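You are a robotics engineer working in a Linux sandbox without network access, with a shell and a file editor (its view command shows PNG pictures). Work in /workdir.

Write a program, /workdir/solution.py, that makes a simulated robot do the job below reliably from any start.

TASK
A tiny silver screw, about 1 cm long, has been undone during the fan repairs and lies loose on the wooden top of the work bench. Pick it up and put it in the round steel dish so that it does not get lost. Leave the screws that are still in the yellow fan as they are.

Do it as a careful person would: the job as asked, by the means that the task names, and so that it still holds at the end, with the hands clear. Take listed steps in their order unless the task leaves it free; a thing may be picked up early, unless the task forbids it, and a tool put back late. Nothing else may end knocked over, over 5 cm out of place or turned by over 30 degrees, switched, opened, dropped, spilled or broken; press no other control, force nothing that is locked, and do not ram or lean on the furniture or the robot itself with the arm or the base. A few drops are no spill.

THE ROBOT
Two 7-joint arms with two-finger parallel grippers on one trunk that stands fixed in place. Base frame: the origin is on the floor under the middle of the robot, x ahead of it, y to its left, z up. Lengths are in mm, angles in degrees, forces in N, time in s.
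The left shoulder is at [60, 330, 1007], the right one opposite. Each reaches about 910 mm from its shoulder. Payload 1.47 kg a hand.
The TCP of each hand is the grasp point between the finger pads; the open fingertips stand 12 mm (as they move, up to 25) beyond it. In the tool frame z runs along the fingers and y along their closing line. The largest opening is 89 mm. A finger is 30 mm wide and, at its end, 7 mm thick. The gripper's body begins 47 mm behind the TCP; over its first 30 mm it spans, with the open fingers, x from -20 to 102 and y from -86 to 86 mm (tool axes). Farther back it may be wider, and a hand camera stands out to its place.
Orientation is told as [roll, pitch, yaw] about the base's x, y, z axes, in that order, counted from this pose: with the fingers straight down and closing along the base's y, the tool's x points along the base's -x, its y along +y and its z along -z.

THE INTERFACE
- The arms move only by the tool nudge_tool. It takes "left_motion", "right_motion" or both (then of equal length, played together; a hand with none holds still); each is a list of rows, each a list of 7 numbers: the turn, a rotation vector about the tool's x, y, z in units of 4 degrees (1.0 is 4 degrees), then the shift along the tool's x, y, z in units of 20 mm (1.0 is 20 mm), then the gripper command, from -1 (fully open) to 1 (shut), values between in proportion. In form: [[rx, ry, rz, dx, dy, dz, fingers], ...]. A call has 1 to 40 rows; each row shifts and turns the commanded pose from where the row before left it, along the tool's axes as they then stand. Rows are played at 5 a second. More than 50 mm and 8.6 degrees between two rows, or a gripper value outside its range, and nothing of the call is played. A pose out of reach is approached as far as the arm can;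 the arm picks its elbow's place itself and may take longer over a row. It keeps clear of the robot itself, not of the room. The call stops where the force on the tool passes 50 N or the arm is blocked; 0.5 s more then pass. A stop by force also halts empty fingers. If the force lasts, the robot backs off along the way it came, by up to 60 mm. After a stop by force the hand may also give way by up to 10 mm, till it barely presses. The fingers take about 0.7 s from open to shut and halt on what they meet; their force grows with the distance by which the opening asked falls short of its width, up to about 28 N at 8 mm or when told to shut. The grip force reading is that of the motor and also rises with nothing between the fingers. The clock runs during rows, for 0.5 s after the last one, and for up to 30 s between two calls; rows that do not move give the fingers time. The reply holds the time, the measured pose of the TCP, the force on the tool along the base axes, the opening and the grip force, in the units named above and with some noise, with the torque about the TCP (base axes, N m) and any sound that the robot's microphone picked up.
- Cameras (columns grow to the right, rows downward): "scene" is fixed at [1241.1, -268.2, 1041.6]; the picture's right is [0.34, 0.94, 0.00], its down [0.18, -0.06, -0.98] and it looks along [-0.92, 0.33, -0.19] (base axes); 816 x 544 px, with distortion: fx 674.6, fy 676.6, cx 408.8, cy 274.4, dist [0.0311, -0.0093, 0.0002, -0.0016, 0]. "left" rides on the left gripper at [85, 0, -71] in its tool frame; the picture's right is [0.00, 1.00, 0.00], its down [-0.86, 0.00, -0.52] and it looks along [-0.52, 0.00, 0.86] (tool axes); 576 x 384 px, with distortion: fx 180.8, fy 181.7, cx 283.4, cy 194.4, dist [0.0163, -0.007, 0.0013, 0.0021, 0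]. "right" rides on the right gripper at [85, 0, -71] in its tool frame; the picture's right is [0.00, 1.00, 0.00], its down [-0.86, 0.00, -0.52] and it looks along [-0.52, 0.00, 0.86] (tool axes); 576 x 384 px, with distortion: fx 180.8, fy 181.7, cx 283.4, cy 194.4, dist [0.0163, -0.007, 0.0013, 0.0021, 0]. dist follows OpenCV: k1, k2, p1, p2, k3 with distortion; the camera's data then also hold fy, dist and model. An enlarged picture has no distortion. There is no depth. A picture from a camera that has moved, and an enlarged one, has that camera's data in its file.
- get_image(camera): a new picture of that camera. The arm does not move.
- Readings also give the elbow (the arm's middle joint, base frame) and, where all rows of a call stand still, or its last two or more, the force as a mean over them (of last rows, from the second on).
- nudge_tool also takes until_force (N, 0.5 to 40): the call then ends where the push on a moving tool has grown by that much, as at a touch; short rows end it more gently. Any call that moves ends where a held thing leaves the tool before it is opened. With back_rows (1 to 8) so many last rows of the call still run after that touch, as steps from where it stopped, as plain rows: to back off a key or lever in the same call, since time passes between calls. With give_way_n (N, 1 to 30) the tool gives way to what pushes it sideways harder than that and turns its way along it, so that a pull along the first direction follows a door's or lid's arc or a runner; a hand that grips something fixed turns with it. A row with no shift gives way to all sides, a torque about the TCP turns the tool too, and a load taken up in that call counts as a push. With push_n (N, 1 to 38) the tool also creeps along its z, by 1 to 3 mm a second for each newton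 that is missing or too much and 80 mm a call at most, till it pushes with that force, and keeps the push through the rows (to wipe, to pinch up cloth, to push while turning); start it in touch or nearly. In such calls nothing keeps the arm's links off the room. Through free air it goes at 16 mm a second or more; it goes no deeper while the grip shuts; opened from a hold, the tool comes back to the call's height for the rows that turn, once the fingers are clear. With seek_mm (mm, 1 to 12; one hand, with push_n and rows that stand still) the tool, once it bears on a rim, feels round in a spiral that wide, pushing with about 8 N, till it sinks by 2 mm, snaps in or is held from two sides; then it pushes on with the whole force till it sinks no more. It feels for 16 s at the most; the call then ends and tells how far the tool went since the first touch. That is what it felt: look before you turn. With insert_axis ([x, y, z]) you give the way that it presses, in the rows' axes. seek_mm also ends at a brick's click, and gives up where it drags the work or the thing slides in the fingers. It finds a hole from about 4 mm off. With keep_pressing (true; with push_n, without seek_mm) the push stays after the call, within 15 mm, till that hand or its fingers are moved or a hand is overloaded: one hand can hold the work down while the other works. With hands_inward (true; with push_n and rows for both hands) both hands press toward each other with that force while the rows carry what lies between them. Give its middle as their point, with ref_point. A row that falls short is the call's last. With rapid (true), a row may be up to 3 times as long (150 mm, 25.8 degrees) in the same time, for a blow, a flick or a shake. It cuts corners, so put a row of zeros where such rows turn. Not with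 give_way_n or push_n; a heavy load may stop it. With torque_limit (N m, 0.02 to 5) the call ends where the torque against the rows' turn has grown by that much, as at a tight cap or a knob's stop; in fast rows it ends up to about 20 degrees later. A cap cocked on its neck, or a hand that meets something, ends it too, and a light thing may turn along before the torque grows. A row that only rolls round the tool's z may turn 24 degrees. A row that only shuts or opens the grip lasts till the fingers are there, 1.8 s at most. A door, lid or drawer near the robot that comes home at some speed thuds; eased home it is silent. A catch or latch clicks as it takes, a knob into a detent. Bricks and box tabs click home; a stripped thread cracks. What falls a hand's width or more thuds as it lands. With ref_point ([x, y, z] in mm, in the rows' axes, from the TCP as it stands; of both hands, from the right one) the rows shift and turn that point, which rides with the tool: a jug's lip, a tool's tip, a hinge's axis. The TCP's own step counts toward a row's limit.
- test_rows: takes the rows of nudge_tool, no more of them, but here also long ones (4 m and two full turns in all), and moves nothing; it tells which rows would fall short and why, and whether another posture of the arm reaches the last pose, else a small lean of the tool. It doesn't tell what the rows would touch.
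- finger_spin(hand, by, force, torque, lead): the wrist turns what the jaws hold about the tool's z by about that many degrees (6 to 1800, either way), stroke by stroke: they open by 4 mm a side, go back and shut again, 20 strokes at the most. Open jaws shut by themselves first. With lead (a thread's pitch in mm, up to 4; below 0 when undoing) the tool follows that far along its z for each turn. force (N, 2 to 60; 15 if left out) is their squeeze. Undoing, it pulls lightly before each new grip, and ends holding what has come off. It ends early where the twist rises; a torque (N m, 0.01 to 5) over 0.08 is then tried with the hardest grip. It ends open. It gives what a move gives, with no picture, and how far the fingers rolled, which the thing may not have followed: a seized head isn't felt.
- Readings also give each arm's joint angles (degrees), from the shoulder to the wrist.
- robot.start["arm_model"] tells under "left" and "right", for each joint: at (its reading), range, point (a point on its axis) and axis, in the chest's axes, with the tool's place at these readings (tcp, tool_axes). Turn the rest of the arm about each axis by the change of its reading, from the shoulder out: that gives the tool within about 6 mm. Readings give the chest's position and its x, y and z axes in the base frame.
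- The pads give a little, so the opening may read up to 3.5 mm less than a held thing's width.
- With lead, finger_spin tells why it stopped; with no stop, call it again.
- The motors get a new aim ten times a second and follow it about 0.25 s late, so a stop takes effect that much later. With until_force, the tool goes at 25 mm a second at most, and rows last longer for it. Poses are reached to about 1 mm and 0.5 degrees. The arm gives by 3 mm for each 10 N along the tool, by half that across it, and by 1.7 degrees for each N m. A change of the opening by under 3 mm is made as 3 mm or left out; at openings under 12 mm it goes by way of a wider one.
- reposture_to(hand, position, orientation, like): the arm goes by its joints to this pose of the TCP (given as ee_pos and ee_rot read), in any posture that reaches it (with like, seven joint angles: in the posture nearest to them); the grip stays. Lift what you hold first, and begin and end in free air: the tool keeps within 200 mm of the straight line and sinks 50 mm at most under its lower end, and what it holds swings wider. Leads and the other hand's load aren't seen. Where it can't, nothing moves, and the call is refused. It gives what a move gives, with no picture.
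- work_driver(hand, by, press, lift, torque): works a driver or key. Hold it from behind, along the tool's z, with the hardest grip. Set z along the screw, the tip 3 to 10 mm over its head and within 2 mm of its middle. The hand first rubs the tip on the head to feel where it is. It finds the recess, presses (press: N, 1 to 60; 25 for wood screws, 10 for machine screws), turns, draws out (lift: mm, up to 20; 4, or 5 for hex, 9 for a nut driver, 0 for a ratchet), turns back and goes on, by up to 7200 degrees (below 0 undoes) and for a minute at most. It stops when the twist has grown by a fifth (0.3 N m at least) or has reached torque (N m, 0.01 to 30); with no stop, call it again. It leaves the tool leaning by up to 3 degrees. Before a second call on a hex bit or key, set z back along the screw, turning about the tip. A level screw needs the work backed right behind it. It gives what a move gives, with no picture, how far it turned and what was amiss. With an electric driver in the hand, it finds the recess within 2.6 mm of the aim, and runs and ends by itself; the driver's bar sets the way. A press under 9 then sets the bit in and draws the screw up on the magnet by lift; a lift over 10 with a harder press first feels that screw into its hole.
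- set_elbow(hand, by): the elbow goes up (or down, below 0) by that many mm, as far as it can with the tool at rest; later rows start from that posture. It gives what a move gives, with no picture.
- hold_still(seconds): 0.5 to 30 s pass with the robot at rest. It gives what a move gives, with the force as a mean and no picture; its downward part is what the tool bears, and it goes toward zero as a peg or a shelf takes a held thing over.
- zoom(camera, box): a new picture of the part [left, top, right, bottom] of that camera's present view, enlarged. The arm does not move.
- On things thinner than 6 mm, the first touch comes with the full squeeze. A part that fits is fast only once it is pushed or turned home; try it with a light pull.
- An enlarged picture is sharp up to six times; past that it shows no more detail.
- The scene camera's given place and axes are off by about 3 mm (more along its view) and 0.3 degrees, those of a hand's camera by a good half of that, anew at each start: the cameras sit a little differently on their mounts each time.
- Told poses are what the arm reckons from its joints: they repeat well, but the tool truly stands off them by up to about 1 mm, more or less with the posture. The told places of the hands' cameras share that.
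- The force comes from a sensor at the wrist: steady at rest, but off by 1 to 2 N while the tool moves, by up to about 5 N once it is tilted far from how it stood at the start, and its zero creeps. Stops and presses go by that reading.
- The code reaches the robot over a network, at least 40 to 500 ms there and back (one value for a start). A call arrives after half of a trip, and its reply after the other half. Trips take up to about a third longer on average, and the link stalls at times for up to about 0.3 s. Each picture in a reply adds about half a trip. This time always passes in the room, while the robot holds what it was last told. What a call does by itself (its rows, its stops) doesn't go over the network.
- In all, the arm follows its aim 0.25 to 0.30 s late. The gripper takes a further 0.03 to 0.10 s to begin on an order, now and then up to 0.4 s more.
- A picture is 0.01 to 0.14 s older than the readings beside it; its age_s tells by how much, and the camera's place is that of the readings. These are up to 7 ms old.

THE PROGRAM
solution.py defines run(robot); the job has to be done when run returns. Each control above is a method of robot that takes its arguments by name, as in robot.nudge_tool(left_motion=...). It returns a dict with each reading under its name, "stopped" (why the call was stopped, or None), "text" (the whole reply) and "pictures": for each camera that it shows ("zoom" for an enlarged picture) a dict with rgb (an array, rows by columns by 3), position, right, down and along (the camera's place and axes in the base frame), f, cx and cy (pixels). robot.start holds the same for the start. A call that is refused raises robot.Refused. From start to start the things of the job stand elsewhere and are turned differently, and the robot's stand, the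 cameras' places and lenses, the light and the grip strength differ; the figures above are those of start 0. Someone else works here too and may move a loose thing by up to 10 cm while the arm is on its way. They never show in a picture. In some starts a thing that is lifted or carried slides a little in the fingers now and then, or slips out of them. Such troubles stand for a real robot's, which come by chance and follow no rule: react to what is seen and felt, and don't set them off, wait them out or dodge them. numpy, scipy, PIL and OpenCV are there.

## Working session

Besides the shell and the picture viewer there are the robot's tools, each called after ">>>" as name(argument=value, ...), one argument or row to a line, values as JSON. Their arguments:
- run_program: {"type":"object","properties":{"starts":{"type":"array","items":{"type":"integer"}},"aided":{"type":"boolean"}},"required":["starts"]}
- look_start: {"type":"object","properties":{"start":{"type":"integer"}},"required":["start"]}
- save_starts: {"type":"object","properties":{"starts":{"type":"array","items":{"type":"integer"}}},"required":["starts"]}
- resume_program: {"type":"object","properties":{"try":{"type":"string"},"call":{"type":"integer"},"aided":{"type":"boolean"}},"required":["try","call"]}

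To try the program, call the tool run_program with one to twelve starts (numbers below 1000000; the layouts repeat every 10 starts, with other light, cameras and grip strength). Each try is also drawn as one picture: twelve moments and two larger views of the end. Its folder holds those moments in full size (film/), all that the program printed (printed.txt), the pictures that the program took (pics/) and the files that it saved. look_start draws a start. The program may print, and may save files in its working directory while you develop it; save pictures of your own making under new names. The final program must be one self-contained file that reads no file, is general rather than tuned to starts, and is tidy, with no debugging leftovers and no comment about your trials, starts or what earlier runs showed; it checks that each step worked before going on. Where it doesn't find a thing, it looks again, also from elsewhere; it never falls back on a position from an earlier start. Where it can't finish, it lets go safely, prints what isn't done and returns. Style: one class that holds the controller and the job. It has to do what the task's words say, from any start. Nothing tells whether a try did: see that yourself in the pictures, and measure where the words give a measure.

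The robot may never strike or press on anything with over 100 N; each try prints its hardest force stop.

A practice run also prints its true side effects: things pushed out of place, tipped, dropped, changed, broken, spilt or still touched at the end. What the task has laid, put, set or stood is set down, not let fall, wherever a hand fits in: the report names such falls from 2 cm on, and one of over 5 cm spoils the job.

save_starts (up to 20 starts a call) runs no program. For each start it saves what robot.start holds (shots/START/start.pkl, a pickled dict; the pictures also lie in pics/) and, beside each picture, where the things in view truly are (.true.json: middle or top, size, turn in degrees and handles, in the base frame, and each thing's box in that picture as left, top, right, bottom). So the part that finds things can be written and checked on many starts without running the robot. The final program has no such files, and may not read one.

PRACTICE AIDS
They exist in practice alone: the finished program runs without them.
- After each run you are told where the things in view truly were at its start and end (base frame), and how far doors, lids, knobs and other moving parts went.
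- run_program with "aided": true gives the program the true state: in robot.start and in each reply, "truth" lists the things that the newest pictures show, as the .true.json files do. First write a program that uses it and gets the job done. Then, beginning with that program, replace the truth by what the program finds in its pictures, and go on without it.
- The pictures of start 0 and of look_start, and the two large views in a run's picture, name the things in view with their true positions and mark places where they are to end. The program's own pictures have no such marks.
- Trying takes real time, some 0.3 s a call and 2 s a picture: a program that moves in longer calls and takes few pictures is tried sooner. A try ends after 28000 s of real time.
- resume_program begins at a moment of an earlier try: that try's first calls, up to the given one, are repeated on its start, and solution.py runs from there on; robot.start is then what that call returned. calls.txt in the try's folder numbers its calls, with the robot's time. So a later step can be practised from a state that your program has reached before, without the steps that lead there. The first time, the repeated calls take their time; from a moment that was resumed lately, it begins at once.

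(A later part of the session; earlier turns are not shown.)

```bash
cd /workdir; python3 -c "
import json,pickle
for i in range(20):
    s=pickle.load(open(f'shots/{i}/start.pkl','rb'))
    print(i,s['left_ee_pos'],s['right_ee_pos'],s['pictures']['scene']['position'],s['pictures']['scene']['along'],s['pictures']['scene']['f'],s['pictures']['left']['f'])
    for c in ['scene','left','right']:
        print('   ',c,json.load(open(f'shots/{i}/pics/000_{c}.true.json')))
"
python3 -c "
from PIL import Image
for n,r in enumerate([range(0,6),range(6,12)]):
    W=Image.new('RGB',(816*2,544*3))
    for k,i in enumerate(r):
        W.paste(Image.open(f'/workdir/shots/{i}/pics/000_scene.png'),((k%2)*816,(k//2)*544))
    W.save(f'/workdir/m{n}.png')
"
```

```text
0 [422.9, 187.9, 1023.0] [432.6, -164.5, 1040.1] [1241.1 -268.2 1041.6] [-0.9239  0.3311 -0.1916] 674.6 180.8
    scene {'time_s': 0.0, 'things': [{'name': 'spare fan screw 1', 'centre': [776.0, -65.0, 765.0], 'size': [7.0, 7.0, 11.0], 'yaw': 127.0, 'tilt': 0, 'foot_top_z': [760.0, 771.0], 'box': [452, 480, 461, 495]}, {'name': 'screw dish', 'centre': [668.0, 88.0, 772.0], 'size': [100.0, 98.0, 24.0], 'yaw': 23.0, 'tilt': 0, 'foot_top_z': [760.0, 783.0], 'box': [502, 381, 600, 433]}]}
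    left {'time_s': 0.0, 'things': [{'name': 'spare fan screw 1', 'centre': [776.0, -65.0, 765.0], 'size': [7.0, 7.0, 11.0], 'yaw': 127.0, 'tilt': 0, 'foot_top_z': [760.0, 771.0]}, {'name': 'screw dish', 'centre': [668.0, 88.0, 772.0], 'size': [100.0, 98.0, 24.0], 'yaw': 23.0, 'tilt': 0, 'foot_top_z': [760.0, 783.0], 'box': [222, 227, 263, 257]}]}
    right {'time_s': 0.0, 'things': [{'name': 'spare fan screw 1', 'centre': [776.0, -65.0, 765.0], 'size': [7.0, 7.0, 11.0], 'yaw': 127.0, 'tilt': 0, 'foot_top_z': [760.0, 771.0]}, {'name': 'screw dish', 'centre': [668.0, 88.0, 772.0], 'size': [100.0, 98.0, 24.0], 'yaw': 23.0, 'tilt': 0, 'foot_top_z': [760.0, 783.0], 'box': [370, 220, 408, 251]}]}
1 [479.9, 234.6, 996.9] [454.4, -662.2, 1094.1] [  971.8 -1080.4  1125.8] [-0.4878  0.8521 -0.1897] 724.0 180.8
    scene {'time_s': 0.0, 'things': [{'name': 'spare fan screw 1', 'centre': [828.0, -109.0, 765.0], 'size': [7.0, 7.0, 11.0], 'yaw': -3.0, 'tilt': 0, 'foot_top_z': [760.0, 771.0], 'box': [672, 403, 678, 412]}, {'name': 'screw dish', 'centre': [659.0, 184.0, 772.0], 'size': [100.0, 98.0, 24.0], 'yaw': 118.0, 'tilt': 0, 'foot_top_z': [760.0, 783.0], 'box': [579, 321, 637, 346]}, {'name': 'tool drawer', 'centre': [741.0, 305.0, 644.0], 'handles': [[533.0, 285.0, 670.0]], 'moves': 'slides', 'axis': [-1.0, -0.1, 0.0], 'now': 0.0, 'shut_open': [0.0, 320.0]}]}
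    left {'time_s': 0.0, 'things': [{'name': 'spare fan screw 1', 'centre': [828.0, -109.0, 765.0], 'size': [7.0, 7.0, 11.0], 'yaw': -3.0, 'tilt': 0, 'foot_top_z': [760.0, 771.0]}, {'name': 'screw dish', 'centre': [659.0, 184.0, 772.0], 'size': [100.0, 98.0, 24.0], 'yaw': 118.0, 'tilt': 0, 'foot_top_z': [760.0, 783.0], 'box': [235, 211, 283, 248]}, {'name': 'tool drawer', 'centre': [741.0, 305.0, 644.0], 'handles': [[533.0, 285.0, 670.0]], 'moves': 'slides', 'axis': [-1.0, -0.1, 0.0], 'now': 0.0, 'shut_open': [0.0, 320.0], 'box': [204, 151, 411, 170]}]}
    right {'time_s': 0.0, 'things': [{'name': 'spare fan screw 1', 'centre': [828.0, -109.0, 765.0], 'size': [7.0, 7.0, 11.0], 'yaw': -3.0, 'tilt': 0, 'foot_top_z': [760.0, 771.0]}, {'name': 'screw dish', 'centre': [659.0, 184.0, 772.0], 'size': [100.0, 98.0, 24.0], 'yaw': 118.0, 'tilt': 0, 'foot_top_z': [760.0, 783.0], 'box': [574, 199, 595, 229]}, {'name': 'tool drawer', 'centre': [741.0, 305.0, 644.0], 'handles': [[533.0, 285.0, 670.0]], 'moves': 'slides', 'axis': [-1.0, -0.1, 0.0], 'now': 0.0, 'shut_open': [0.0, 320.0], 'box': [494, 154, 595, 172]}]}
2 [372.2, 122.4, 1104.0] [426.6, -179.5, 1058.3] [1208.9  243.3 1154. ] [-0.8695 -0.3818 -0.3135] 724.0 180.8
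    scene {'time_s': 0.0, 'things': [{'name': 'spare fan screw 1', 'centre': [588.0, 38.0, 765.0], 'size': [7.0, 7.0, 11.0], 'yaw': -101.0, 'tilt': 0, 'foot_top_z': [760.0, 771.0], 'box': [465, 427, 472, 438]}, {'name': 'screw dish', 'centre': [693.0, -88.0, 772.0], 'size': [100.0, 98.0, 24.0], 'yaw': 139.0, 'tilt': 0, 'foot_top_z': [760.0, 783.0], 'box': [255, 416, 360, 485]}]}
    left {'time_s': 0.0, 'things': [{'name': 'spare fan screw 1', 'centre': [588.0, 38.0, 765.0], 'size': [7.0, 7.0, 11.0], 'yaw': -101.0, 'tilt': 0, 'foot_top_z': [760.0, 771.0]}, {'name': 'screw dish', 'centre': [693.0, -88.0, 772.0], 'size': [100.0, 98.0, 24.0], 'yaw': 139.0, 'tilt': 0, 'foot_top_z': [760.0, 783.0], 'box': [212, 228, 231, 254]}]}
    right {'time_s': 0.0, 'things': [{'name': 'spare fan screw 1', 'centre': [588.0, 38.0, 765.0], 'size': [7.0, 7.0, 11.0], 'yaw': -101.0, 'tilt': 0, 'foot_top_z': [760.0, 771.0]}, {'name': 'screw dish', 'centre': [693.0, -88.0, 772.0], 'size': [100.0, 98.0, 24.0], 'yaw': 139.0, 'tilt': 0, 'foot_top_z': [760.0, 783.0], 'box': [300, 226, 338, 255]}]}
3 [396.2, 240.2, 1104.2] [478.8, -112.5, 1000.9] [ 970.9 -461.4 1141.1] [-0.5768  0.7569 -0.3072] 724.0 180.8
    scene {'time_s': 0.0, 'things': [{'name': 'spare fan screw 1', 'centre': [663.0, 7.0, 765.0], 'size': [7.0, 7.0, 11.0], 'yaw': 77.0, 'tilt': 0, 'foot_top_z': [760.0, 771.0], 'box': [448, 478, 456, 491]}, {'name': 'screw dish', 'centre': [680.0, 280.0, 772.0], 'size': [100.0, 98.0, 24.0], 'yaw': 173.0, 'tilt': 0, 'foot_top_z': [760.0, 783.0], 'box': [554, 350, 644, 400]}]}
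    left {'time_s': 0.0, 'things': [{'name': 'spare fan screw 1', 'centre': [663.0, 7.0, 765.0], 'size': [7.0, 7.0, 11.0], 'yaw': 77.0, 'tilt': 0, 'foot_top_z': [760.0, 771.0]}, {'name': 'screw dish', 'centre': [680.0, 280.0, 772.0], 'size': [100.0, 98.0, 24.0], 'yaw': 173.0, 'tilt': 0, 'foot_top_z': [760.0, 783.0], 'box': [280, 220, 314, 246]}]}
    right {'time_s': 0.0, 'things': [{'name': 'spare fan screw 1', 'centre': [663.0, 7.0, 765.0], 'size': [7.0, 7.0, 11.0], 'yaw': 77.0, 'tilt': 0, 'foot_top_z': [760.0, 771.0]}, {'name': 'screw dish', 'centre': [680.0, 280.0, 772.0], 'size': [100.0, 98.0, 24.0], 'yaw': 173.0, 'tilt': 0, 'foot_top_z': [760.0, 783.0], 'box': [439, 219, 493, 255]}]}
4 [376.7, 106.7, 1091.1] [364.1, -285.8, 1104.1] [1261.    10.7 1198. ] [-0.9154 -0.1532 -0.3723] 724.0 180.8
    scene {'time_s': 0.0, 'things': [{'name': 'spare fan screw 1', 'centre': [705.0, -257.0, 765.0], 'size': [7.0, 7.0, 11.0], 'yaw': 105.0, 'tilt': 0, 'foot_top_z': [760.0, 771.0], 'box': [233, 457, 240, 469]}, {'name': 'screw dish', 'centre': [674.0, 20.0, 772.0], 'size': [100.0, 98.0, 24.0], 'yaw': 100.0, 'tilt': 0, 'foot_top_z': [760.0, 783.0], 'box': [473, 427, 581, 501]}]}
    left {'time_s': 0.0, 'things': [{'name': 'spare fan screw 1', 'centre': [705.0, -257.0, 765.0], 'size': [7.0, 7.0, 11.0], 'yaw': 105.0, 'tilt': 0, 'foot_top_z': [760.0, 771.0]}, {'name': 'screw dish', 'centre': [674.0, 20.0, 772.0], 'size': [100.0, 98.0, 24.0], 'yaw': 100.0, 'tilt': 0, 'foot_top_z': [760.0, 783.0], 'box': [237, 225, 271, 252]}]}
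    right {'time_s': 0.0, 'things': [{'name': 'spare fan screw 1', 'centre': [705.0, -257.0, 765.0], 'size': [7.0, 7.0, 11.0], 'yaw': 105.0, 'tilt': 0, 'foot_top_z': [760.0, 771.0]}, {'name': 'screw dish', 'centre': [674.0, 20.0, 772.0], 'size': [100.0, 98.0, 24.0], 'yaw': 100.0, 'tilt': 0, 'foot_top_z': [760.0, 783.0], 'box': [375, 225, 404, 250]}]}
5 [427.5, 175.0, 1064.2] [486.2, -248.5, 998.4] [ 792.4 -724.  1223.7] [-0.3804  0.8108 -0.4448] 601.1 180.8
    scene {'time_s': 0.0, 'things': [{'name': 'spare fan screw 1', 'centre': [641.0, -302.0, 765.0], 'size': [7.0, 7.0, 11.0], 'yaw': -90.0, 'tilt': 0, 'foot_top_z': [760.0, 771.0], 'box': [450, 476, 457, 487]}, {'name': 'screw dish', 'centre': [628.0, 169.0, 772.0], 'size': [100.0, 98.0, 24.0], 'yaw': -79.0, 'tilt': 0, 'foot_top_z': [760.0, 783.0], 'box': [519, 261, 582, 296]}]}
    left {'time_s': 0.0, 'things': [{'name': 'spare fan screw 1', 'centre': [641.0, -302.0, 765.0], 'size': [7.0, 7.0, 11.0], 'yaw': -90.0, 'tilt': 0, 'foot_top_z': [760.0, 771.0]}, {'name': 'screw dish', 'centre': [628.0, 169.0, 772.0], 'size': [100.0, 98.0, 24.0], 'yaw': -79.0, 'tilt': 0, 'foot_top_z': [760.0, 783.0], 'box': [262, 201, 302, 234]}]}
    right {'time_s': 0.0, 'things': [{'name': 'spare fan screw 1', 'centre': [641.0, -302.0, 765.0], 'size': [7.0, 7.0, 11.0], 'yaw': -90.0, 'tilt': 0, 'foot_top_z': [760.0, 771.0]}, {'name': 'screw dish', 'centre': [628.0, 169.0, 772.0], 'size': [100.0, 98.0, 24.0], 'yaw': -79.0, 'tilt': 0, 'foot_top_z': [760.0, 783.0], 'box': [465, 196, 526, 236]}]}
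6 [434.6, 310.9, 1042.5] [387.3, -53.7, 1074.9] [ 863.3 -840.8 1181. ] [-0.3672  0.8994 -0.2372] 724.0 180.8
    scene {'time_s': 0.0, 'things': [{'name': 'spare fan screw 1', 'centre': [528.0, 32.0, 765.0], 'size': [7.0, 7.0, 11.0], 'yaw': -147.0, 'tilt': 0, 'foot_top_z': [760.0, 771.0], 'box': [422, 399, 427, 407]}, {'name': 'screw dish', 'centre': [643.0, 237.0, 772.0], 'size': [100.0, 98.0, 24.0], 'yaw': 170.0, 'tilt': 0, 'foot_top_z': [760.0, 783.0], 'box': [507, 345, 572, 377]}]}
    left {'time_s': 0.0, 'things': [{'name': 'spare fan screw 1', 'centre': [528.0, 32.0, 765.0], 'size': [7.0, 7.0, 11.0], 'yaw': -147.0, 'tilt': 0, 'foot_top_z': [760.0, 771.0]}, {'name': 'screw dish', 'centre': [643.0, 237.0, 772.0], 'size': [100.0, 98.0, 24.0], 'yaw': 170.0, 'tilt': 0, 'foot_top_z': [760.0, 783.0], 'box': [232, 210, 274, 243]}]}
    right {'time_s': 0.0, 'things': [{'name': 'spare fan screw 1', 'centre': [528.0, 32.0, 765.0], 'size': [7.0, 7.0, 11.0], 'yaw': -147.0, 'tilt': 0, 'foot_top_z': [760.0, 771.0]}, {'name': 'screw dish', 'centre': [643.0, 237.0, 772.0], 'size': [100.0, 98.0, 24.0], 'yaw': 170.0, 'tilt': 0, 'foot_top_z': [760.0, 783.0], 'box': [373, 218, 412, 247]}]}
7 [455.8, 407.2, 1009.7] [459.1, -56.1, 1046.6] [1058.7 -316.7 1085.6] [-0.75    0.6219 -0.2255] 724.0 180.8
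    scene {'time_s': 0.0, 'things': [{'name': 'spare fan screw 1', 'centre': [621.0, 72.0, 765.0], 'size': [7.0, 7.0, 11.0], 'yaw': 72.0, 'tilt': 0, 'foot_top_z': [760.0, 771.0], 'box': [426, 466, 434, 479]}, {'name': 'screw dish', 'centre': [663.0, 259.0, 772.0], 'size': [100.0, 98.0, 24.0], 'yaw': -69.0, 'tilt': 0, 'foot_top_z': [760.0, 783.0], 'box': [548, 394, 652, 452]}]}
    left {'time_s': 0.0, 'things': [{'name': 'spare fan screw 1', 'centre': [621.0, 72.0, 765.0], 'size': [7.0, 7.0, 11.0], 'yaw': 72.0, 'tilt': 0, 'foot_top_z': [760.0, 771.0]}, {'name': 'screw dish', 'centre': [663.0, 259.0, 772.0], 'size': [100.0, 98.0, 24.0], 'yaw': -69.0, 'tilt': 0, 'foot_top_z': [760.0, 783.0], 'box': [201, 218, 241, 252]}]}
    right {'time_s': 0.0, 'things': [{'name': 'spare fan screw 1', 'centre': [621.0, 72.0, 765.0], 'size': [7.0, 7.0, 11.0], 'yaw': 72.0, 'tilt': 0, 'foot_top_z': [760.0, 771.0]}, {'name': 'screw dish', 'centre': [663.0, 259.0, 772.0], 'size': [100.0, 98.0, 24.0], 'yaw': -69.0, 'tilt': 0, 'foot_top_z': [760.0, 783.0], 'box': [392, 206, 437, 240]}]}
8 [384.0, 75.9, 1085.4] [454.2, -330.3, 1038.0] [ 716.6 -779.  1171. ] [-0.2662  0.9109 -0.3153] 724.0 180.8
    scene {'time_s': 0.0, 'things': [{'name': 'spare fan screw 1', 'centre': [502.0, -177.0, 765.0], 'size': [7.0, 7.0, 11.0], 'yaw': -37.0, 'tilt': 0, 'foot_top_z': [760.0, 771.0], 'box': [366, 450, 373, 462]}, {'name': 'screw dish', 'centre': [656.0, -36.0, 772.0], 'size': [100.0, 98.0, 24.0], 'yaw': 0.0, 'tilt': 0, 'foot_top_z': [760.0, 783.0], 'box': [495, 378, 585, 432]}]}
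    left {'time_s': 0.0, 'things': [{'name': 'spare fan screw 1', 'centre': [502.0, -177.0, 765.0], 'size': [7.0, 7.0, 11.0], 'yaw': -37.0, 'tilt': 0, 'foot_top_z': [760.0, 771.0]}, {'name': 'screw dish', 'centre': [656.0, -36.0, 772.0], 'size': [100.0, 98.0, 24.0], 'yaw': 0.0, 'tilt': 0, 'foot_top_z': [760.0, 783.0], 'box': [225, 219, 262, 247]}]}
    right {'time_s': 0.0, 'things': [{'name': 'spare fan screw 1', 'centre': [502.0, -177.0, 765.0], 'size': [7.0, 7.0, 11.0], 'yaw': -37.0, 'tilt': 0, 'foot_top_z': [760.0, 771.0]}, {'name': 'screw dish', 'centre': [656.0, -36.0, 772.0], 'size': [100.0, 98.0, 24.0], 'yaw': 0.0, 'tilt': 0, 'foot_top_z': [760.0, 783.0], 'box': [386, 209, 432, 242]}]}
9 [488.9, 99.5, 1003.9] [484.6, -276.7, 1001.2] [1164.4   25.5 1083.9] [-0.9611 -0.1499 -0.2321] 716.4 180.8
    scene {'time_s': 0.0, 'things': [{'name': 'spare fan screw 1', 'centre': [640.0, -177.0, 765.0], 'size': [7.0, 7.0, 11.0], 'yaw': -133.0, 'tilt': 0, 'foot_top_z': [760.0, 771.0], 'box': [261, 486, 269, 499]}, {'name': 'screw dish', 'centre': [588.0, -93.0, 772.0], 'size': [100.0, 98.0, 24.0], 'yaw': -112.0, 'tilt': 0, 'foot_top_z': [760.0, 783.0], 'box': [319, 428, 431, 497]}, {'name': 'spares drawer', 'centre': [670.0, -388.0, 644.0], 'handles': [[461.0, -368.0, 670.0]], 'moves': 'slides', 'axis': [-1.0, 0.1, 0.0], 'now': 0.0, 'shut_open': [0.0, 320.0]}, {'name': 'tester screwdriver', 'centre': [886.0, 79.0, 768.0], 'size': [172.0, 14.0, 19.0], 'yaw': -16.0, 'tilt': 30, 'foot_top_z': [757.0, 779.0]}, {'name': 'tool drawer', 'centre': [727.0, 199.0, 644.0], 'handles': [[519.0, 220.0, 670.0]], 'moves': 'slides', 'axis': [-1.0, 0.1, 0.0], 'now': 0.0, 'shut_open': [0.0, 320.0]}]}
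    left {'time_s': 0.0, 'things': [{'name': 'spare fan screw 1', 'centre': [640.0, -177.0, 765.0], 'size': [7.0, 7.0, 11.0], 'yaw': -133.0, 'tilt': 0, 'foot_top_z': [760.0, 771.0]}, {'name': 'screw dish', 'centre': [588.0, -93.0, 772.0], 'size': [100.0, 98.0, 24.0], 'yaw': -112.0, 'tilt': 0, 'foot_top_z': [760.0, 783.0], 'box': [154, 173, 209, 218]}, {'name': 'spares drawer', 'centre': [670.0, -388.0, 644.0], 'handles': [[461.0, -368.0, 670.0]], 'moves': 'slides', 'axis': [-1.0, 0.1, 0.0], 'now': 0.0, 'shut_open': [0.0, 320.0], 'box': [27, 111, 91, 123]}, {'name': 'tester screwdriver', 'centre': [886.0, 79.0, 768.0], 'size': [172.0, 14.0, 19.0], 'yaw': -16.0, 'tilt': 30, 'foot_top_z': [757.0, 779.0], 'box': [269, 263, 287, 302]}, {'name': 'tool drawer', 'centre': [727.0, 199.0, 644.0], 'handles': [[519.0, 220.0, 670.0]], 'moves': 'slides', 'axis': [-1.0, 0.1, 0.0], 'now': 0.0, 'shut_open': [0.0, 320.0], 'box': [309, 139, 365, 149]}]}
    right {'time_s': 0.0, 'things': [{'name': 'spare fan screw 1', 'centre': [640.0, -177.0, 765.0], 'size': [7.0, 7.0, 11.0], 'yaw': -133.0, 'tilt': 0, 'foot_top_z': [760.0, 771.0]}, {'name': 'screw dish', 'centre': [588.0, -93.0, 772.0], 'size': [100.0, 98.0, 24.0], 'yaw': -112.0, 'tilt': 0, 'foot_top_z': [760.0, 783.0], 'box': [354, 177, 409, 222]}, {'name': 'spares drawer', 'centre': [670.0, -388.0, 644.0], 'handles': [[461.0, -368.0, 670.0]], 'moves': 'slides', 'axis': [-1.0, 0.1, 0.0], 'now': 0.0, 'shut_open': [0.0, 320.0], 'box': [211, 115, 269, 124]}, {'name': 'tester screwdriver', 'centre': [886.0, 79.0, 768.0], 'size': [172.0, 14.0, 19.0], 'yaw': -16.0, 'tilt': 30, 'foot_top_z': [757.0, 779.0], 'box': [413, 266, 434, 286]}, {'name': 'tool drawer', 'centre': [727.0, 199.0, 644.0], 'handles': [[519.0, 220.0, 670.0]], 'moves': 'slides',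 'axis': [-1.0, 0.1, 0.0], 'now': 0.0, 'shut_open': [0.0, 320.0], 'box': [481, 143, 532, 151]}]}
10 [423.9, 185.5, 1018.0] [419.4, -195.4, 1044.4] [1272.  -124.7 1157.1] [-0.9257  0.1238 -0.3575] 687.0 180.8
    scene {'time_s': 0.0, 'things': [{'name': 'spare fan screw 1', 'centre': [776.0, -65.0, 765.0], 'size': [7.0, 7.0, 11.0], 'yaw': 127.0, 'tilt': 0, 'foot_top_z': [760.0, 771.0], 'box': [397, 484, 405, 497]}, {'name': 'screw dish', 'centre': [668.0, 88.0, 772.0], 'size': [100.0, 98.0, 24.0], 'yaw': 23.0, 'tilt': 0, 'foot_top_z': [760.0, 783.0], 'box': [485, 376, 582, 437]}]}
    left {'time_s': 0.0, 'things': [{'name': 'spare fan screw 1', 'centre': [776.0, -65.0, 765.0], 'size': [7.0, 7.0, 11.0], 'yaw': 127.0, 'tilt': 0, 'foot_top_z': [760.0, 771.0]}, {'name': 'screw dish', 'centre': [668.0, 88.0, 772.0], 'size': [100.0, 98.0, 24.0], 'yaw': 23.0, 'tilt': 0, 'foot_top_z': [760.0, 783.0], 'box': [222, 228, 263, 259]}]}
    right {'time_s': 0.0, 'things': [{'name': 'spare fan screw 1', 'centre': [776.0, -65.0, 765.0], 'size': [7.0, 7.0, 11.0], 'yaw': 127.0, 'tilt': 0, 'foot_top_z': [760.0, 771.0]}, {'name': 'screw dish', 'centre': [668.0, 88.0, 772.0], 'size': [100.0, 98.0, 24.0], 'yaw': 23.0, 'tilt': 0, 'foot_top_z': [760.0, 783.0], 'box': [378, 223, 417, 254]}]}
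11 [356.2, 162.6, 1093.8] [444.3, -130.0, 998.9] [ 946.5 -634.9 1082.5] [-0.4636  0.8497 -0.2511] 703.2 180.8
    scene {'time_s': 0.0, 'things': [{'name': 'spare fan screw 1', 'centre': [828.0, -109.0, 765.0], 'size': [7.0, 7.0, 11.0], 'yaw': -3.0, 'tilt': 0, 'foot_top_z': [760.0, 771.0], 'box': [586, 485, 595, 500]}, {'name': 'screw dish', 'centre': [659.0, 184.0, 772.0], 'size': [100.0, 98.0, 24.0], 'yaw': 118.0, 'tilt': 0, 'foot_top_z': [760.0, 783.0], 'box': [478, 323, 558, 363]}]}
    left {'time_s': 0.0, 'things': [{'name': 'spare fan screw 1', 'centre': [828.0, -109.0, 765.0], 'size': [7.0, 7.0, 11.0], 'yaw': -3.0, 'tilt': 0, 'foot_top_z': [760.0, 771.0]}, {'name': 'screw dish', 'centre': [659.0, 184.0, 772.0], 'size': [100.0, 98.0, 24.0], 'yaw': 118.0, 'tilt': 0, 'foot_top_z': [760.0, 783.0], 'box': [274, 226, 308, 253]}]}
    right {'time_s': 0.0, 'things': [{'name': 'spare fan screw 1', 'centre': [828.0, -109.0, 765.0], 'size': [7.0, 7.0, 11.0], 'yaw': -3.0, 'tilt': 0, 'foot_top_z': [760.0, 771.0]}, {'name': 'screw dish', 'centre': [659.0, 184.0, 772.0], 'size': [100.0, 98.0, 24.0], 'yaw': 118.0, 'tilt': 0, 'foot_top_z': [760.0, 783.0], 'box': [404, 224, 454, 259]}]}
12 [442.1, 137.9, 1046.5] [360.4, -153.0, 1100.9] [ 868.9  626.6 1184.1] [-0.4131 -0.8514 -0.3231] 724.0 180.8
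    scene {'time_s': 0.0, 'things': [{'name': 'spare fan screw 1', 'centre': [588.0, 38.0, 765.0], 'size': [7.0, 7.0, 11.0], 'yaw': -101.0, 'tilt': 0, 'foot_top_z': [760.0, 771.0], 'box': [401, 449, 409, 460]}, {'name': 'screw dish', 'centre': [693.0, -88.0, 772.0], 'size': [100.0, 98.0, 24.0], 'yaw': 139.0, 'tilt': 0, 'foot_top_z': [760.0, 783.0], 'box': [224, 387, 316, 443]}]}
    left {'time_s': 0.0, 'things': [{'name': 'spare fan screw 1', 'centre': [588.0, 38.0, 765.0], 'size': [7.0, 7.0, 11.0], 'yaw': -101.0, 'tilt': 0, 'foot_top_z': [760.0, 771.0]}, {'name': 'screw dish', 'centre': [693.0, -88.0, 772.0], 'size': [100.0, 98.0, 24.0], 'yaw': 139.0, 'tilt': 0, 'foot_top_z': [760.0, 783.0], 'box': [174, 224, 215, 247]}]}
    right {'time_s': 0.0, 'things': [{'name': 'spare fan screw 1', 'centre': [588.0, 38.0, 765.0], 'size': [7.0, 7.0, 11.0], 'yaw': -101.0, 'tilt': 0, 'foot_top_z': [760.0, 771.0]}, {'name': 'screw dish', 'centre': [693.0, -88.0, 772.0], 'size': [100.0, 98.0, 24.0], 'yaw': 139.0, 'tilt': 0, 'foot_top_z': [760.0, 783.0], 'box': [289, 233, 322, 258]}]}
13 [402.4, 228.9, 1087.7] [403.4, -535.8, 1076.4] [1172.3  516.3 1308.5] [-0.7021 -0.537  -0.4677] 673.5 180.8
    scene {'time_s': 0.0, 'things': [{'name': 'spare fan screw 1', 'centre': [663.0, 7.0, 765.0], 'size': [7.0, 7.0, 11.0], 'yaw': 77.0, 'tilt': 0, 'foot_top_z': [760.0, 771.0], 'box': [338, 379, 343, 387]}, {'name': 'screw dish', 'centre': [680.0, 280.0, 772.0], 'size': [100.0, 98.0, 24.0], 'yaw': 173.0, 'tilt': 0, 'foot_top_z': [760.0, 783.0], 'box': [472, 442, 567, 516]}]}
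    left {'time_s': 0.0, 'things': [{'name': 'spare fan screw 1', 'centre': [663.0, 7.0, 765.0], 'size': [7.0, 7.0, 11.0], 'yaw': 77.0, 'tilt': 0, 'foot_top_z': [760.0, 771.0]}, {'name': 'screw dish', 'centre': [680.0, 280.0, 772.0], 'size': [100.0, 98.0, 24.0], 'yaw': 173.0, 'tilt': 0, 'foot_top_z': [760.0, 783.0], 'box': [283, 221, 320, 249]}]}
    right {'time_s': 0.0, 'things': [{'name': 'spare fan screw 1', 'centre': [663.0, 7.0, 765.0], 'size': [7.0, 7.0, 11.0], 'yaw': 77.0, 'tilt': 0, 'foot_top_z': [760.0, 771.0]}, {'name': 'screw dish', 'centre': [680.0, 280.0, 772.0], 'size': [100.0, 98.0, 24.0], 'yaw': 173.0, 'tilt': 0, 'foot_top_z': [760.0, 783.0], 'box': [556, 223, 595, 251]}]}
14 [440.5, 141.4, 1026.6] [377.6, -267.8, 1069.3] [1101.3 -490.  1231.8] [-0.7356  0.4891 -0.4687] 667.1 180.8
    scene {'time_s': 0.0, 'things': [{'name': 'spare fan screw 1', 'centre': [705.0, -258.0, 765.0], 'size': [7.0, 7.0, 11.0], 'yaw': 105.0, 'tilt': 0, 'foot_top_z': [760.0, 771.0], 'box': [373, 479, 380, 491]}, {'name': 'screw dish', 'centre': [674.0, 20.0, 772.0], 'size': [100.0, 98.0, 24.0], 'yaw': 100.0, 'tilt': 0, 'foot_top_z': [760.0, 783.0], 'box': [524, 335, 613, 394]}]}
    left {'time_s': 0.0, 'things': [{'name': 'spare fan screw 1', 'centre': [705.0, -258.0, 765.0], 'size': [7.0, 7.0, 11.0], 'yaw': 105.0, 'tilt': 0, 'foot_top_z': [760.0, 771.0]}, {'name': 'screw dish', 'centre': [674.0, 20.0, 772.0], 'size': [100.0, 98.0, 24.0], 'yaw': 100.0, 'tilt': 0, 'foot_top_z': [760.0, 783.0], 'box': [212, 222, 254, 254]}]}
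    right {'time_s': 0.0, 'things': [{'name': 'spare fan screw 1', 'centre': [705.0, -258.0, 765.0], 'size': [7.0, 7.0, 11.0], 'yaw': 105.0, 'tilt': 0, 'foot_top_z': [760.0, 771.0]}, {'name': 'screw dish', 'centre': [674.0, 20.0, 772.0], 'size': [100.0, 98.0, 24.0], 'yaw': 100.0, 'tilt': 0, 'foot_top_z': [760.0, 783.0], 'box': [376, 230, 406, 256]}]}
15 [427.6, 176.5, 1043.3] [423.7, -185.7, 1030.4] [1275.5   90.7 1154.8] [-0.9291 -0.1945 -0.3146] 724.0 180.8
    scene {'time_s': 0.0, 'things': [{'name': 'spare fan screw 1', 'centre': [641.0, -302.0, 765.0], 'size': [7.0, 7.0, 11.0], 'yaw': -90.0, 'tilt': 0, 'foot_top_z': [760.0, 771.0], 'box': [171, 408, 178, 420]}, {'name': 'screw dish', 'centre': [628.0, 169.0, 772.0], 'size': [100.0, 98.0, 24.0], 'yaw': -79.0, 'tilt': 0, 'foot_top_z': [760.0, 783.0], 'box': [573, 415, 682, 482]}]}
    left {'time_s': 0.0, 'things': [{'name': 'spare fan screw 1', 'centre': [641.0, -302.0, 765.0], 'size': [7.0, 7.0, 11.0], 'yaw': -90.0, 'tilt': 0, 'foot_top_z': [760.0, 771.0]}, {'name': 'screw dish', 'centre': [628.0, 169.0, 772.0], 'size': [100.0, 98.0, 24.0], 'yaw': -79.0, 'tilt': 0, 'foot_top_z': [760.0, 783.0], 'box': [259, 206, 302, 240]}]}
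    right {'time_s': 0.0, 'things': [{'name': 'spare fan screw 1', 'centre': [641.0, -302.0, 765.0], 'size': [7.0, 7.0, 11.0], 'yaw': -90.0, 'tilt': 0, 'foot_top_z': [760.0, 771.0]}, {'name': 'screw dish', 'centre': [628.0, 169.0, 772.0], 'size': [100.0, 98.0, 24.0], 'yaw': -79.0, 'tilt': 0, 'foot_top_z': [760.0, 783.0], 'box': [411, 212, 460, 246]}]}
16 [411.9, 349.2, 1032.5] [384.1, -77.6, 1089.7] [ 1.2005e+03 -1.0000e+00  1.0860e+03] [-0.9583  0.1548 -0.2401] 704.0 180.8
    scene {'time_s': 0.0, 'things': [{'name': 'spare fan screw 1', 'centre': [528.0, 32.0, 765.0], 'size': [7.0, 7.0, 11.0], 'yaw': -147.0, 'tilt': 0, 'foot_top_z': [760.0, 771.0], 'box': [328, 416, 335, 428]}, {'name': 'screw dish', 'centre': [643.0, 237.0, 772.0], 'size': [100.0, 98.0, 24.0], 'yaw': 170.0, 'tilt': 0, 'foot_top_z': [760.0, 783.0], 'box': [510, 420, 624, 488]}]}
    left {'time_s': 0.0, 'things': [{'name': 'spare fan screw 1', 'centre': [528.0, 32.0, 765.0], 'size': [7.0, 7.0, 11.0], 'yaw': -147.0, 'tilt': 0, 'foot_top_z': [760.0, 771.0]}, {'name': 'screw dish', 'centre': [643.0, 237.0, 772.0], 'size': [100.0, 98.0, 24.0], 'yaw': 170.0, 'tilt': 0, 'foot_top_z': [760.0, 783.0], 'box': [216, 221, 257, 252]}]}
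    right {'time_s': 0.0, 'things': [{'name': 'spare fan screw 1', 'centre': [528.0, 32.0, 765.0], 'size': [7.0, 7.0, 11.0], 'yaw': -147.0, 'tilt': 0, 'foot_top_z': [760.0, 771.0]}, {'name': 'screw dish', 'centre': [643.0, 237.0, 772.0], 'size': [100.0, 98.0, 24.0], 'yaw': 170.0, 'tilt': 0, 'foot_top_z': [760.0, 783.0], 'box': [378, 216, 416, 245]}]}
17 [443.4, 298.3, 1017.4] [388.3, -51.1, 1060.5] [1071.   591.  1167.8] [-0.742  -0.5631 -0.3637] 724.0 180.8
    scene {'time_s': 0.0, 'things': [{'name': 'spare fan screw 1', 'centre': [621.0, 71.0, 765.0], 'size': [7.0, 7.0, 11.0], 'yaw': 72.0, 'tilt': 0, 'foot_top_z': [760.0, 771.0], 'box': [265, 387, 271, 398]}, {'name': 'screw dish', 'centre': [663.0, 258.0, 772.0], 'size': [100.0, 98.0, 24.0], 'yaw': -69.0, 'tilt': 0, 'foot_top_z': [760.0, 783.0], 'box': [321, 432, 438, 514]}]}
    left {'time_s': 0.0, 'things': [{'name': 'spare fan screw 1', 'centre': [621.0, 71.0, 765.0], 'size': [7.0, 7.0, 11.0], 'yaw': 72.0, 'tilt': 0, 'foot_top_z': [760.0, 771.0]}, {'name': 'screw dish', 'centre': [663.0, 258.0, 772.0], 'size': [100.0, 98.0, 24.0], 'yaw': -69.0, 'tilt': 0, 'foot_top_z': [760.0, 783.0], 'box': [244, 219, 287, 252]}]}
    right {'time_s': 0.0, 'things': [{'name': 'spare fan screw 1', 'centre': [621.0, 71.0, 765.0], 'size': [7.0, 7.0, 11.0], 'yaw': 72.0, 'tilt': 0, 'foot_top_z': [760.0, 771.0]}, {'name': 'screw dish', 'centre': [663.0, 258.0, 772.0], 'size': [100.0, 98.0, 24.0], 'yaw': -69.0, 'tilt': 0, 'foot_top_z': [760.0, 783.0], 'box': [382, 227, 421, 255]}]}
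18 [387.2, 58.2, 1095.7] [422.1, -314.4, 1020.8] [1119.   131.4 1165.4] [-0.8737 -0.2998 -0.383 ] 691.7 180.8
    scene {'time_s': 0.0, 'things': [{'name': 'spare fan screw 1', 'centre': [502.0, -177.0, 765.0], 'size': [7.0, 7.0, 11.0], 'yaw': -37.0, 'tilt': 0, 'foot_top_z': [760.0, 771.0], 'box': [326, 369, 332, 379]}, {'name': 'screw dish', 'centre': [656.0, -36.0, 772.0], 'size': [100.0, 98.0, 24.0], 'yaw': 0.0, 'tilt': 0, 'foot_top_z': [760.0, 783.0], 'box': [342, 437, 460, 523]}]}
    left {'time_s': 0.0, 'things': [{'name': 'spare fan screw 1', 'centre': [502.0, -177.0, 765.0], 'size': [7.0, 7.0, 11.0], 'yaw': -37.0, 'tilt': 0, 'foot_top_z': [760.0, 771.0]}, {'name': 'screw dish', 'centre': [656.0, -36.0, 772.0], 'size': [100.0, 98.0, 24.0], 'yaw': 0.0, 'tilt': 0, 'foot_top_z': [760.0, 783.0], 'box': [232, 215, 268, 243]}]}
    right {'time_s': 0.0, 'things': [{'name': 'spare fan screw 1', 'centre': [502.0, -177.0, 765.0], 'size': [7.0, 7.0, 11.0], 'yaw': -37.0, 'tilt': 0, 'foot_top_z': [760.0, 771.0]}, {'name': 'screw dish', 'centre': [656.0, -36.0, 772.0], 'size': [100.0, 98.0, 24.0], 'yaw': 0.0, 'tilt': 0, 'foot_top_z': [760.0, 783.0], 'box': [381, 224, 425, 257]}]}
19 [388.4, 50.4, 1058.4] [420.1, -283.2, 1046.5] [1067.2  211.2 1104.9] [-0.8547 -0.4504 -0.2582] 724.0 180.8
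    scene {'time_s': 0.0, 'things': [{'name': 'spare fan screw 1', 'centre': [640.0, -177.0, 765.0], 'size': [7.0, 7.0, 11.0], 'yaw': -133.0, 'tilt': 0, 'foot_top_z': [760.0, 771.0], 'box': [236, 479, 244, 493]}, {'name': 'screw dish', 'centre': [588.0, -93.0, 772.0], 'size': [100.0, 98.0, 24.0], 'yaw': -112.0, 'tilt': 0, 'foot_top_z': [760.0, 783.0], 'box': [297, 438, 413, 512]}]}
    left {'time_s': 0.0, 'things': [{'name': 'spare fan screw 1', 'centre': [640.0, -177.0, 765.0], 'size': [7.0, 7.0, 11.0], 'yaw': -133.0, 'tilt': 0, 'foot_top_z': [760.0, 771.0]}, {'name': 'screw dish', 'centre': [588.0, -93.0, 772.0], 'size': [100.0, 98.0, 24.0], 'yaw': -112.0, 'tilt': 0, 'foot_top_z': [760.0, 783.0], 'box': [204, 203, 246, 236]}]}
    right {'time_s': 0.0, 'things': [{'name': 'spare fan screw 1', 'centre': [640.0, -177.0, 765.0], 'size': [7.0, 7.0, 11.0], 'yaw': -133.0, 'tilt': 0, 'foot_top_z': [760.0, 771.0]}, {'name': 'screw dish', 'centre': [588.0, -93.0, 772.0], 'size': [100.0, 98.0, 24.0], 'yaw': -112.0, 'tilt': 0, 'foot_top_z': [760.0, 783.0], 'box': [343, 194, 388, 229]}]}
```

View /workdir/m0.png

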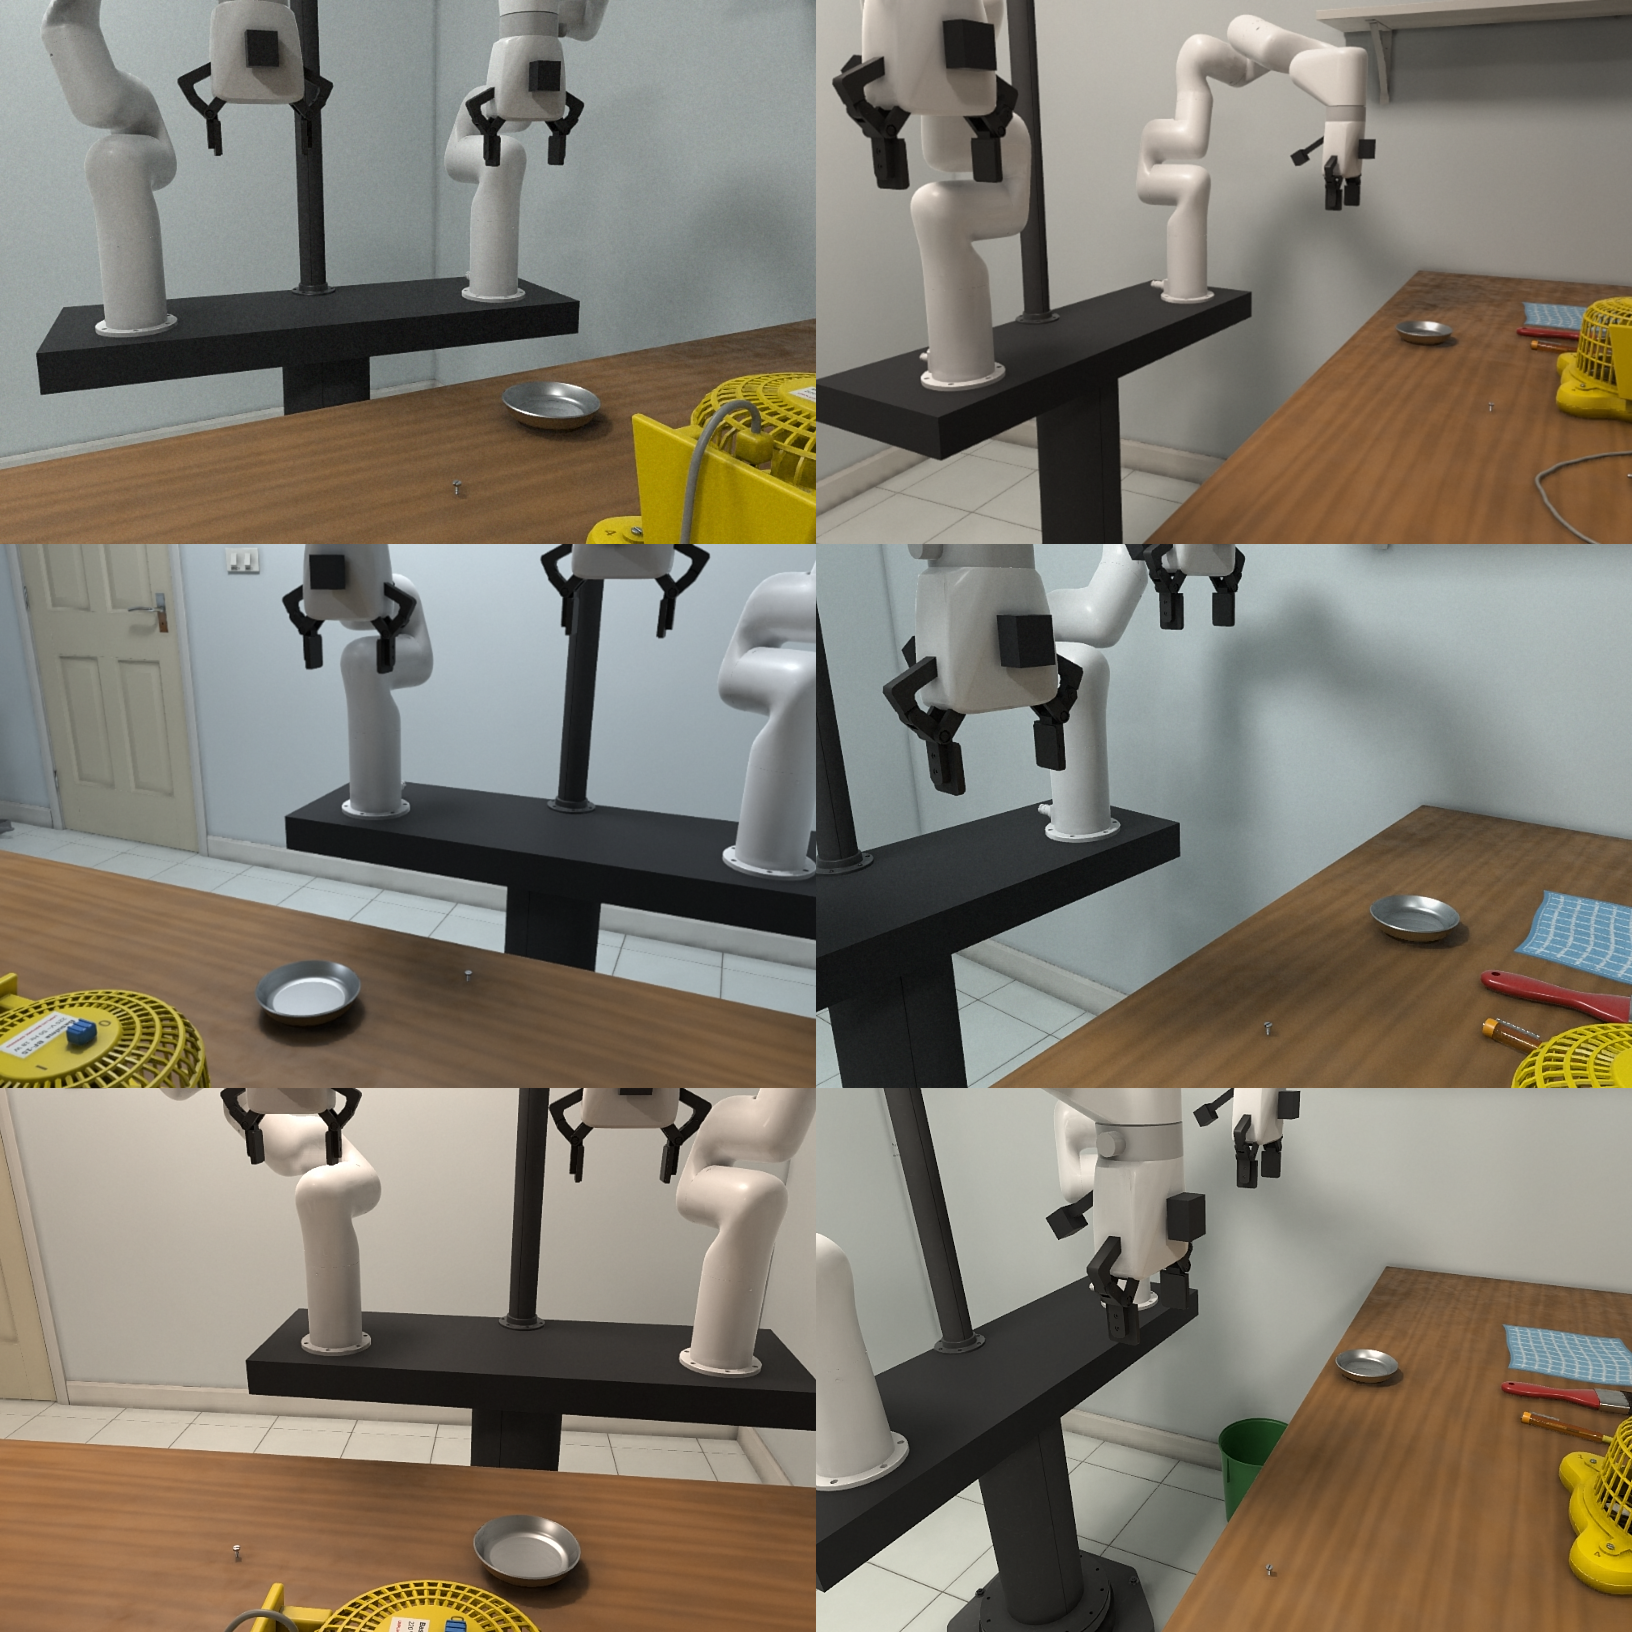

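View /workdir/m1.png

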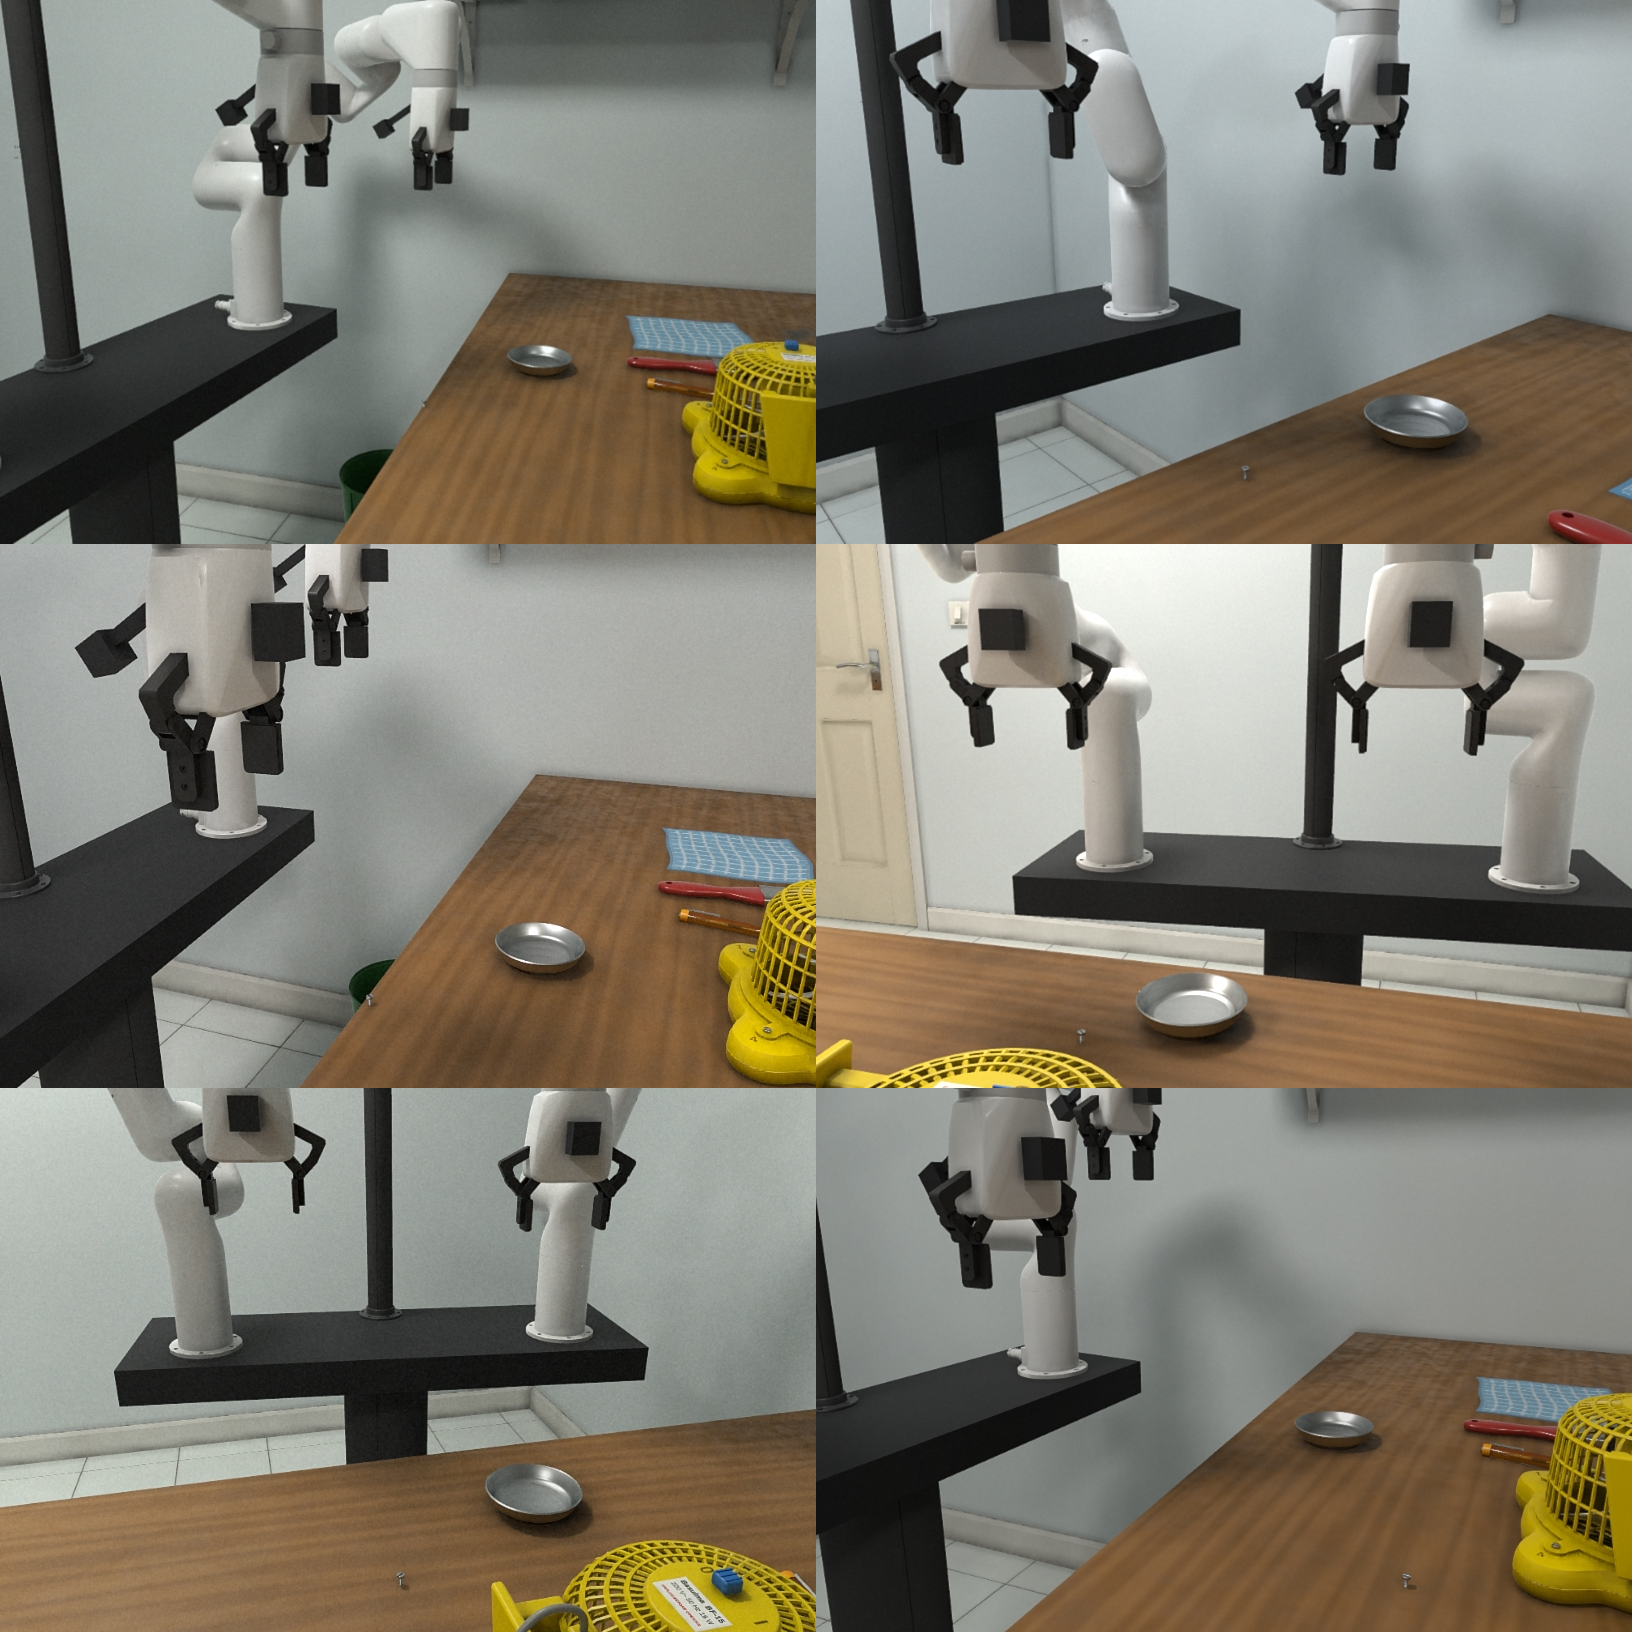

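```bash
cd /workdir; python3 -c "
from PIL import Image
import json
W=Image.new('RGB',(5*300,4*300))
for i in range(20):
    t=json.load(open(f'shots/{i}/pics/000_scene.true.json'))['things'][0]['box']
    cx,cy=(t[0]+t[2])//2,(t[1]+t[3])//2
    W.paste(Image.open(f'shots/{i}/pics/000_scene.png').crop((cx-15,cy-15,cx+15,cy+15)).resize((300,300),Image.BICUBIC),((i%5)*300,(i//5)*300))
W.save('m2.png')
W=Image.new('RGB',(3*576,4*384))
for k in range(12):
    W.paste(Image.open(f'shots/{k}/pics/000_right.png'),((k%3)*576,(k//3)*384))
W.save('m3.png')
"
```

```text
(no output)
```

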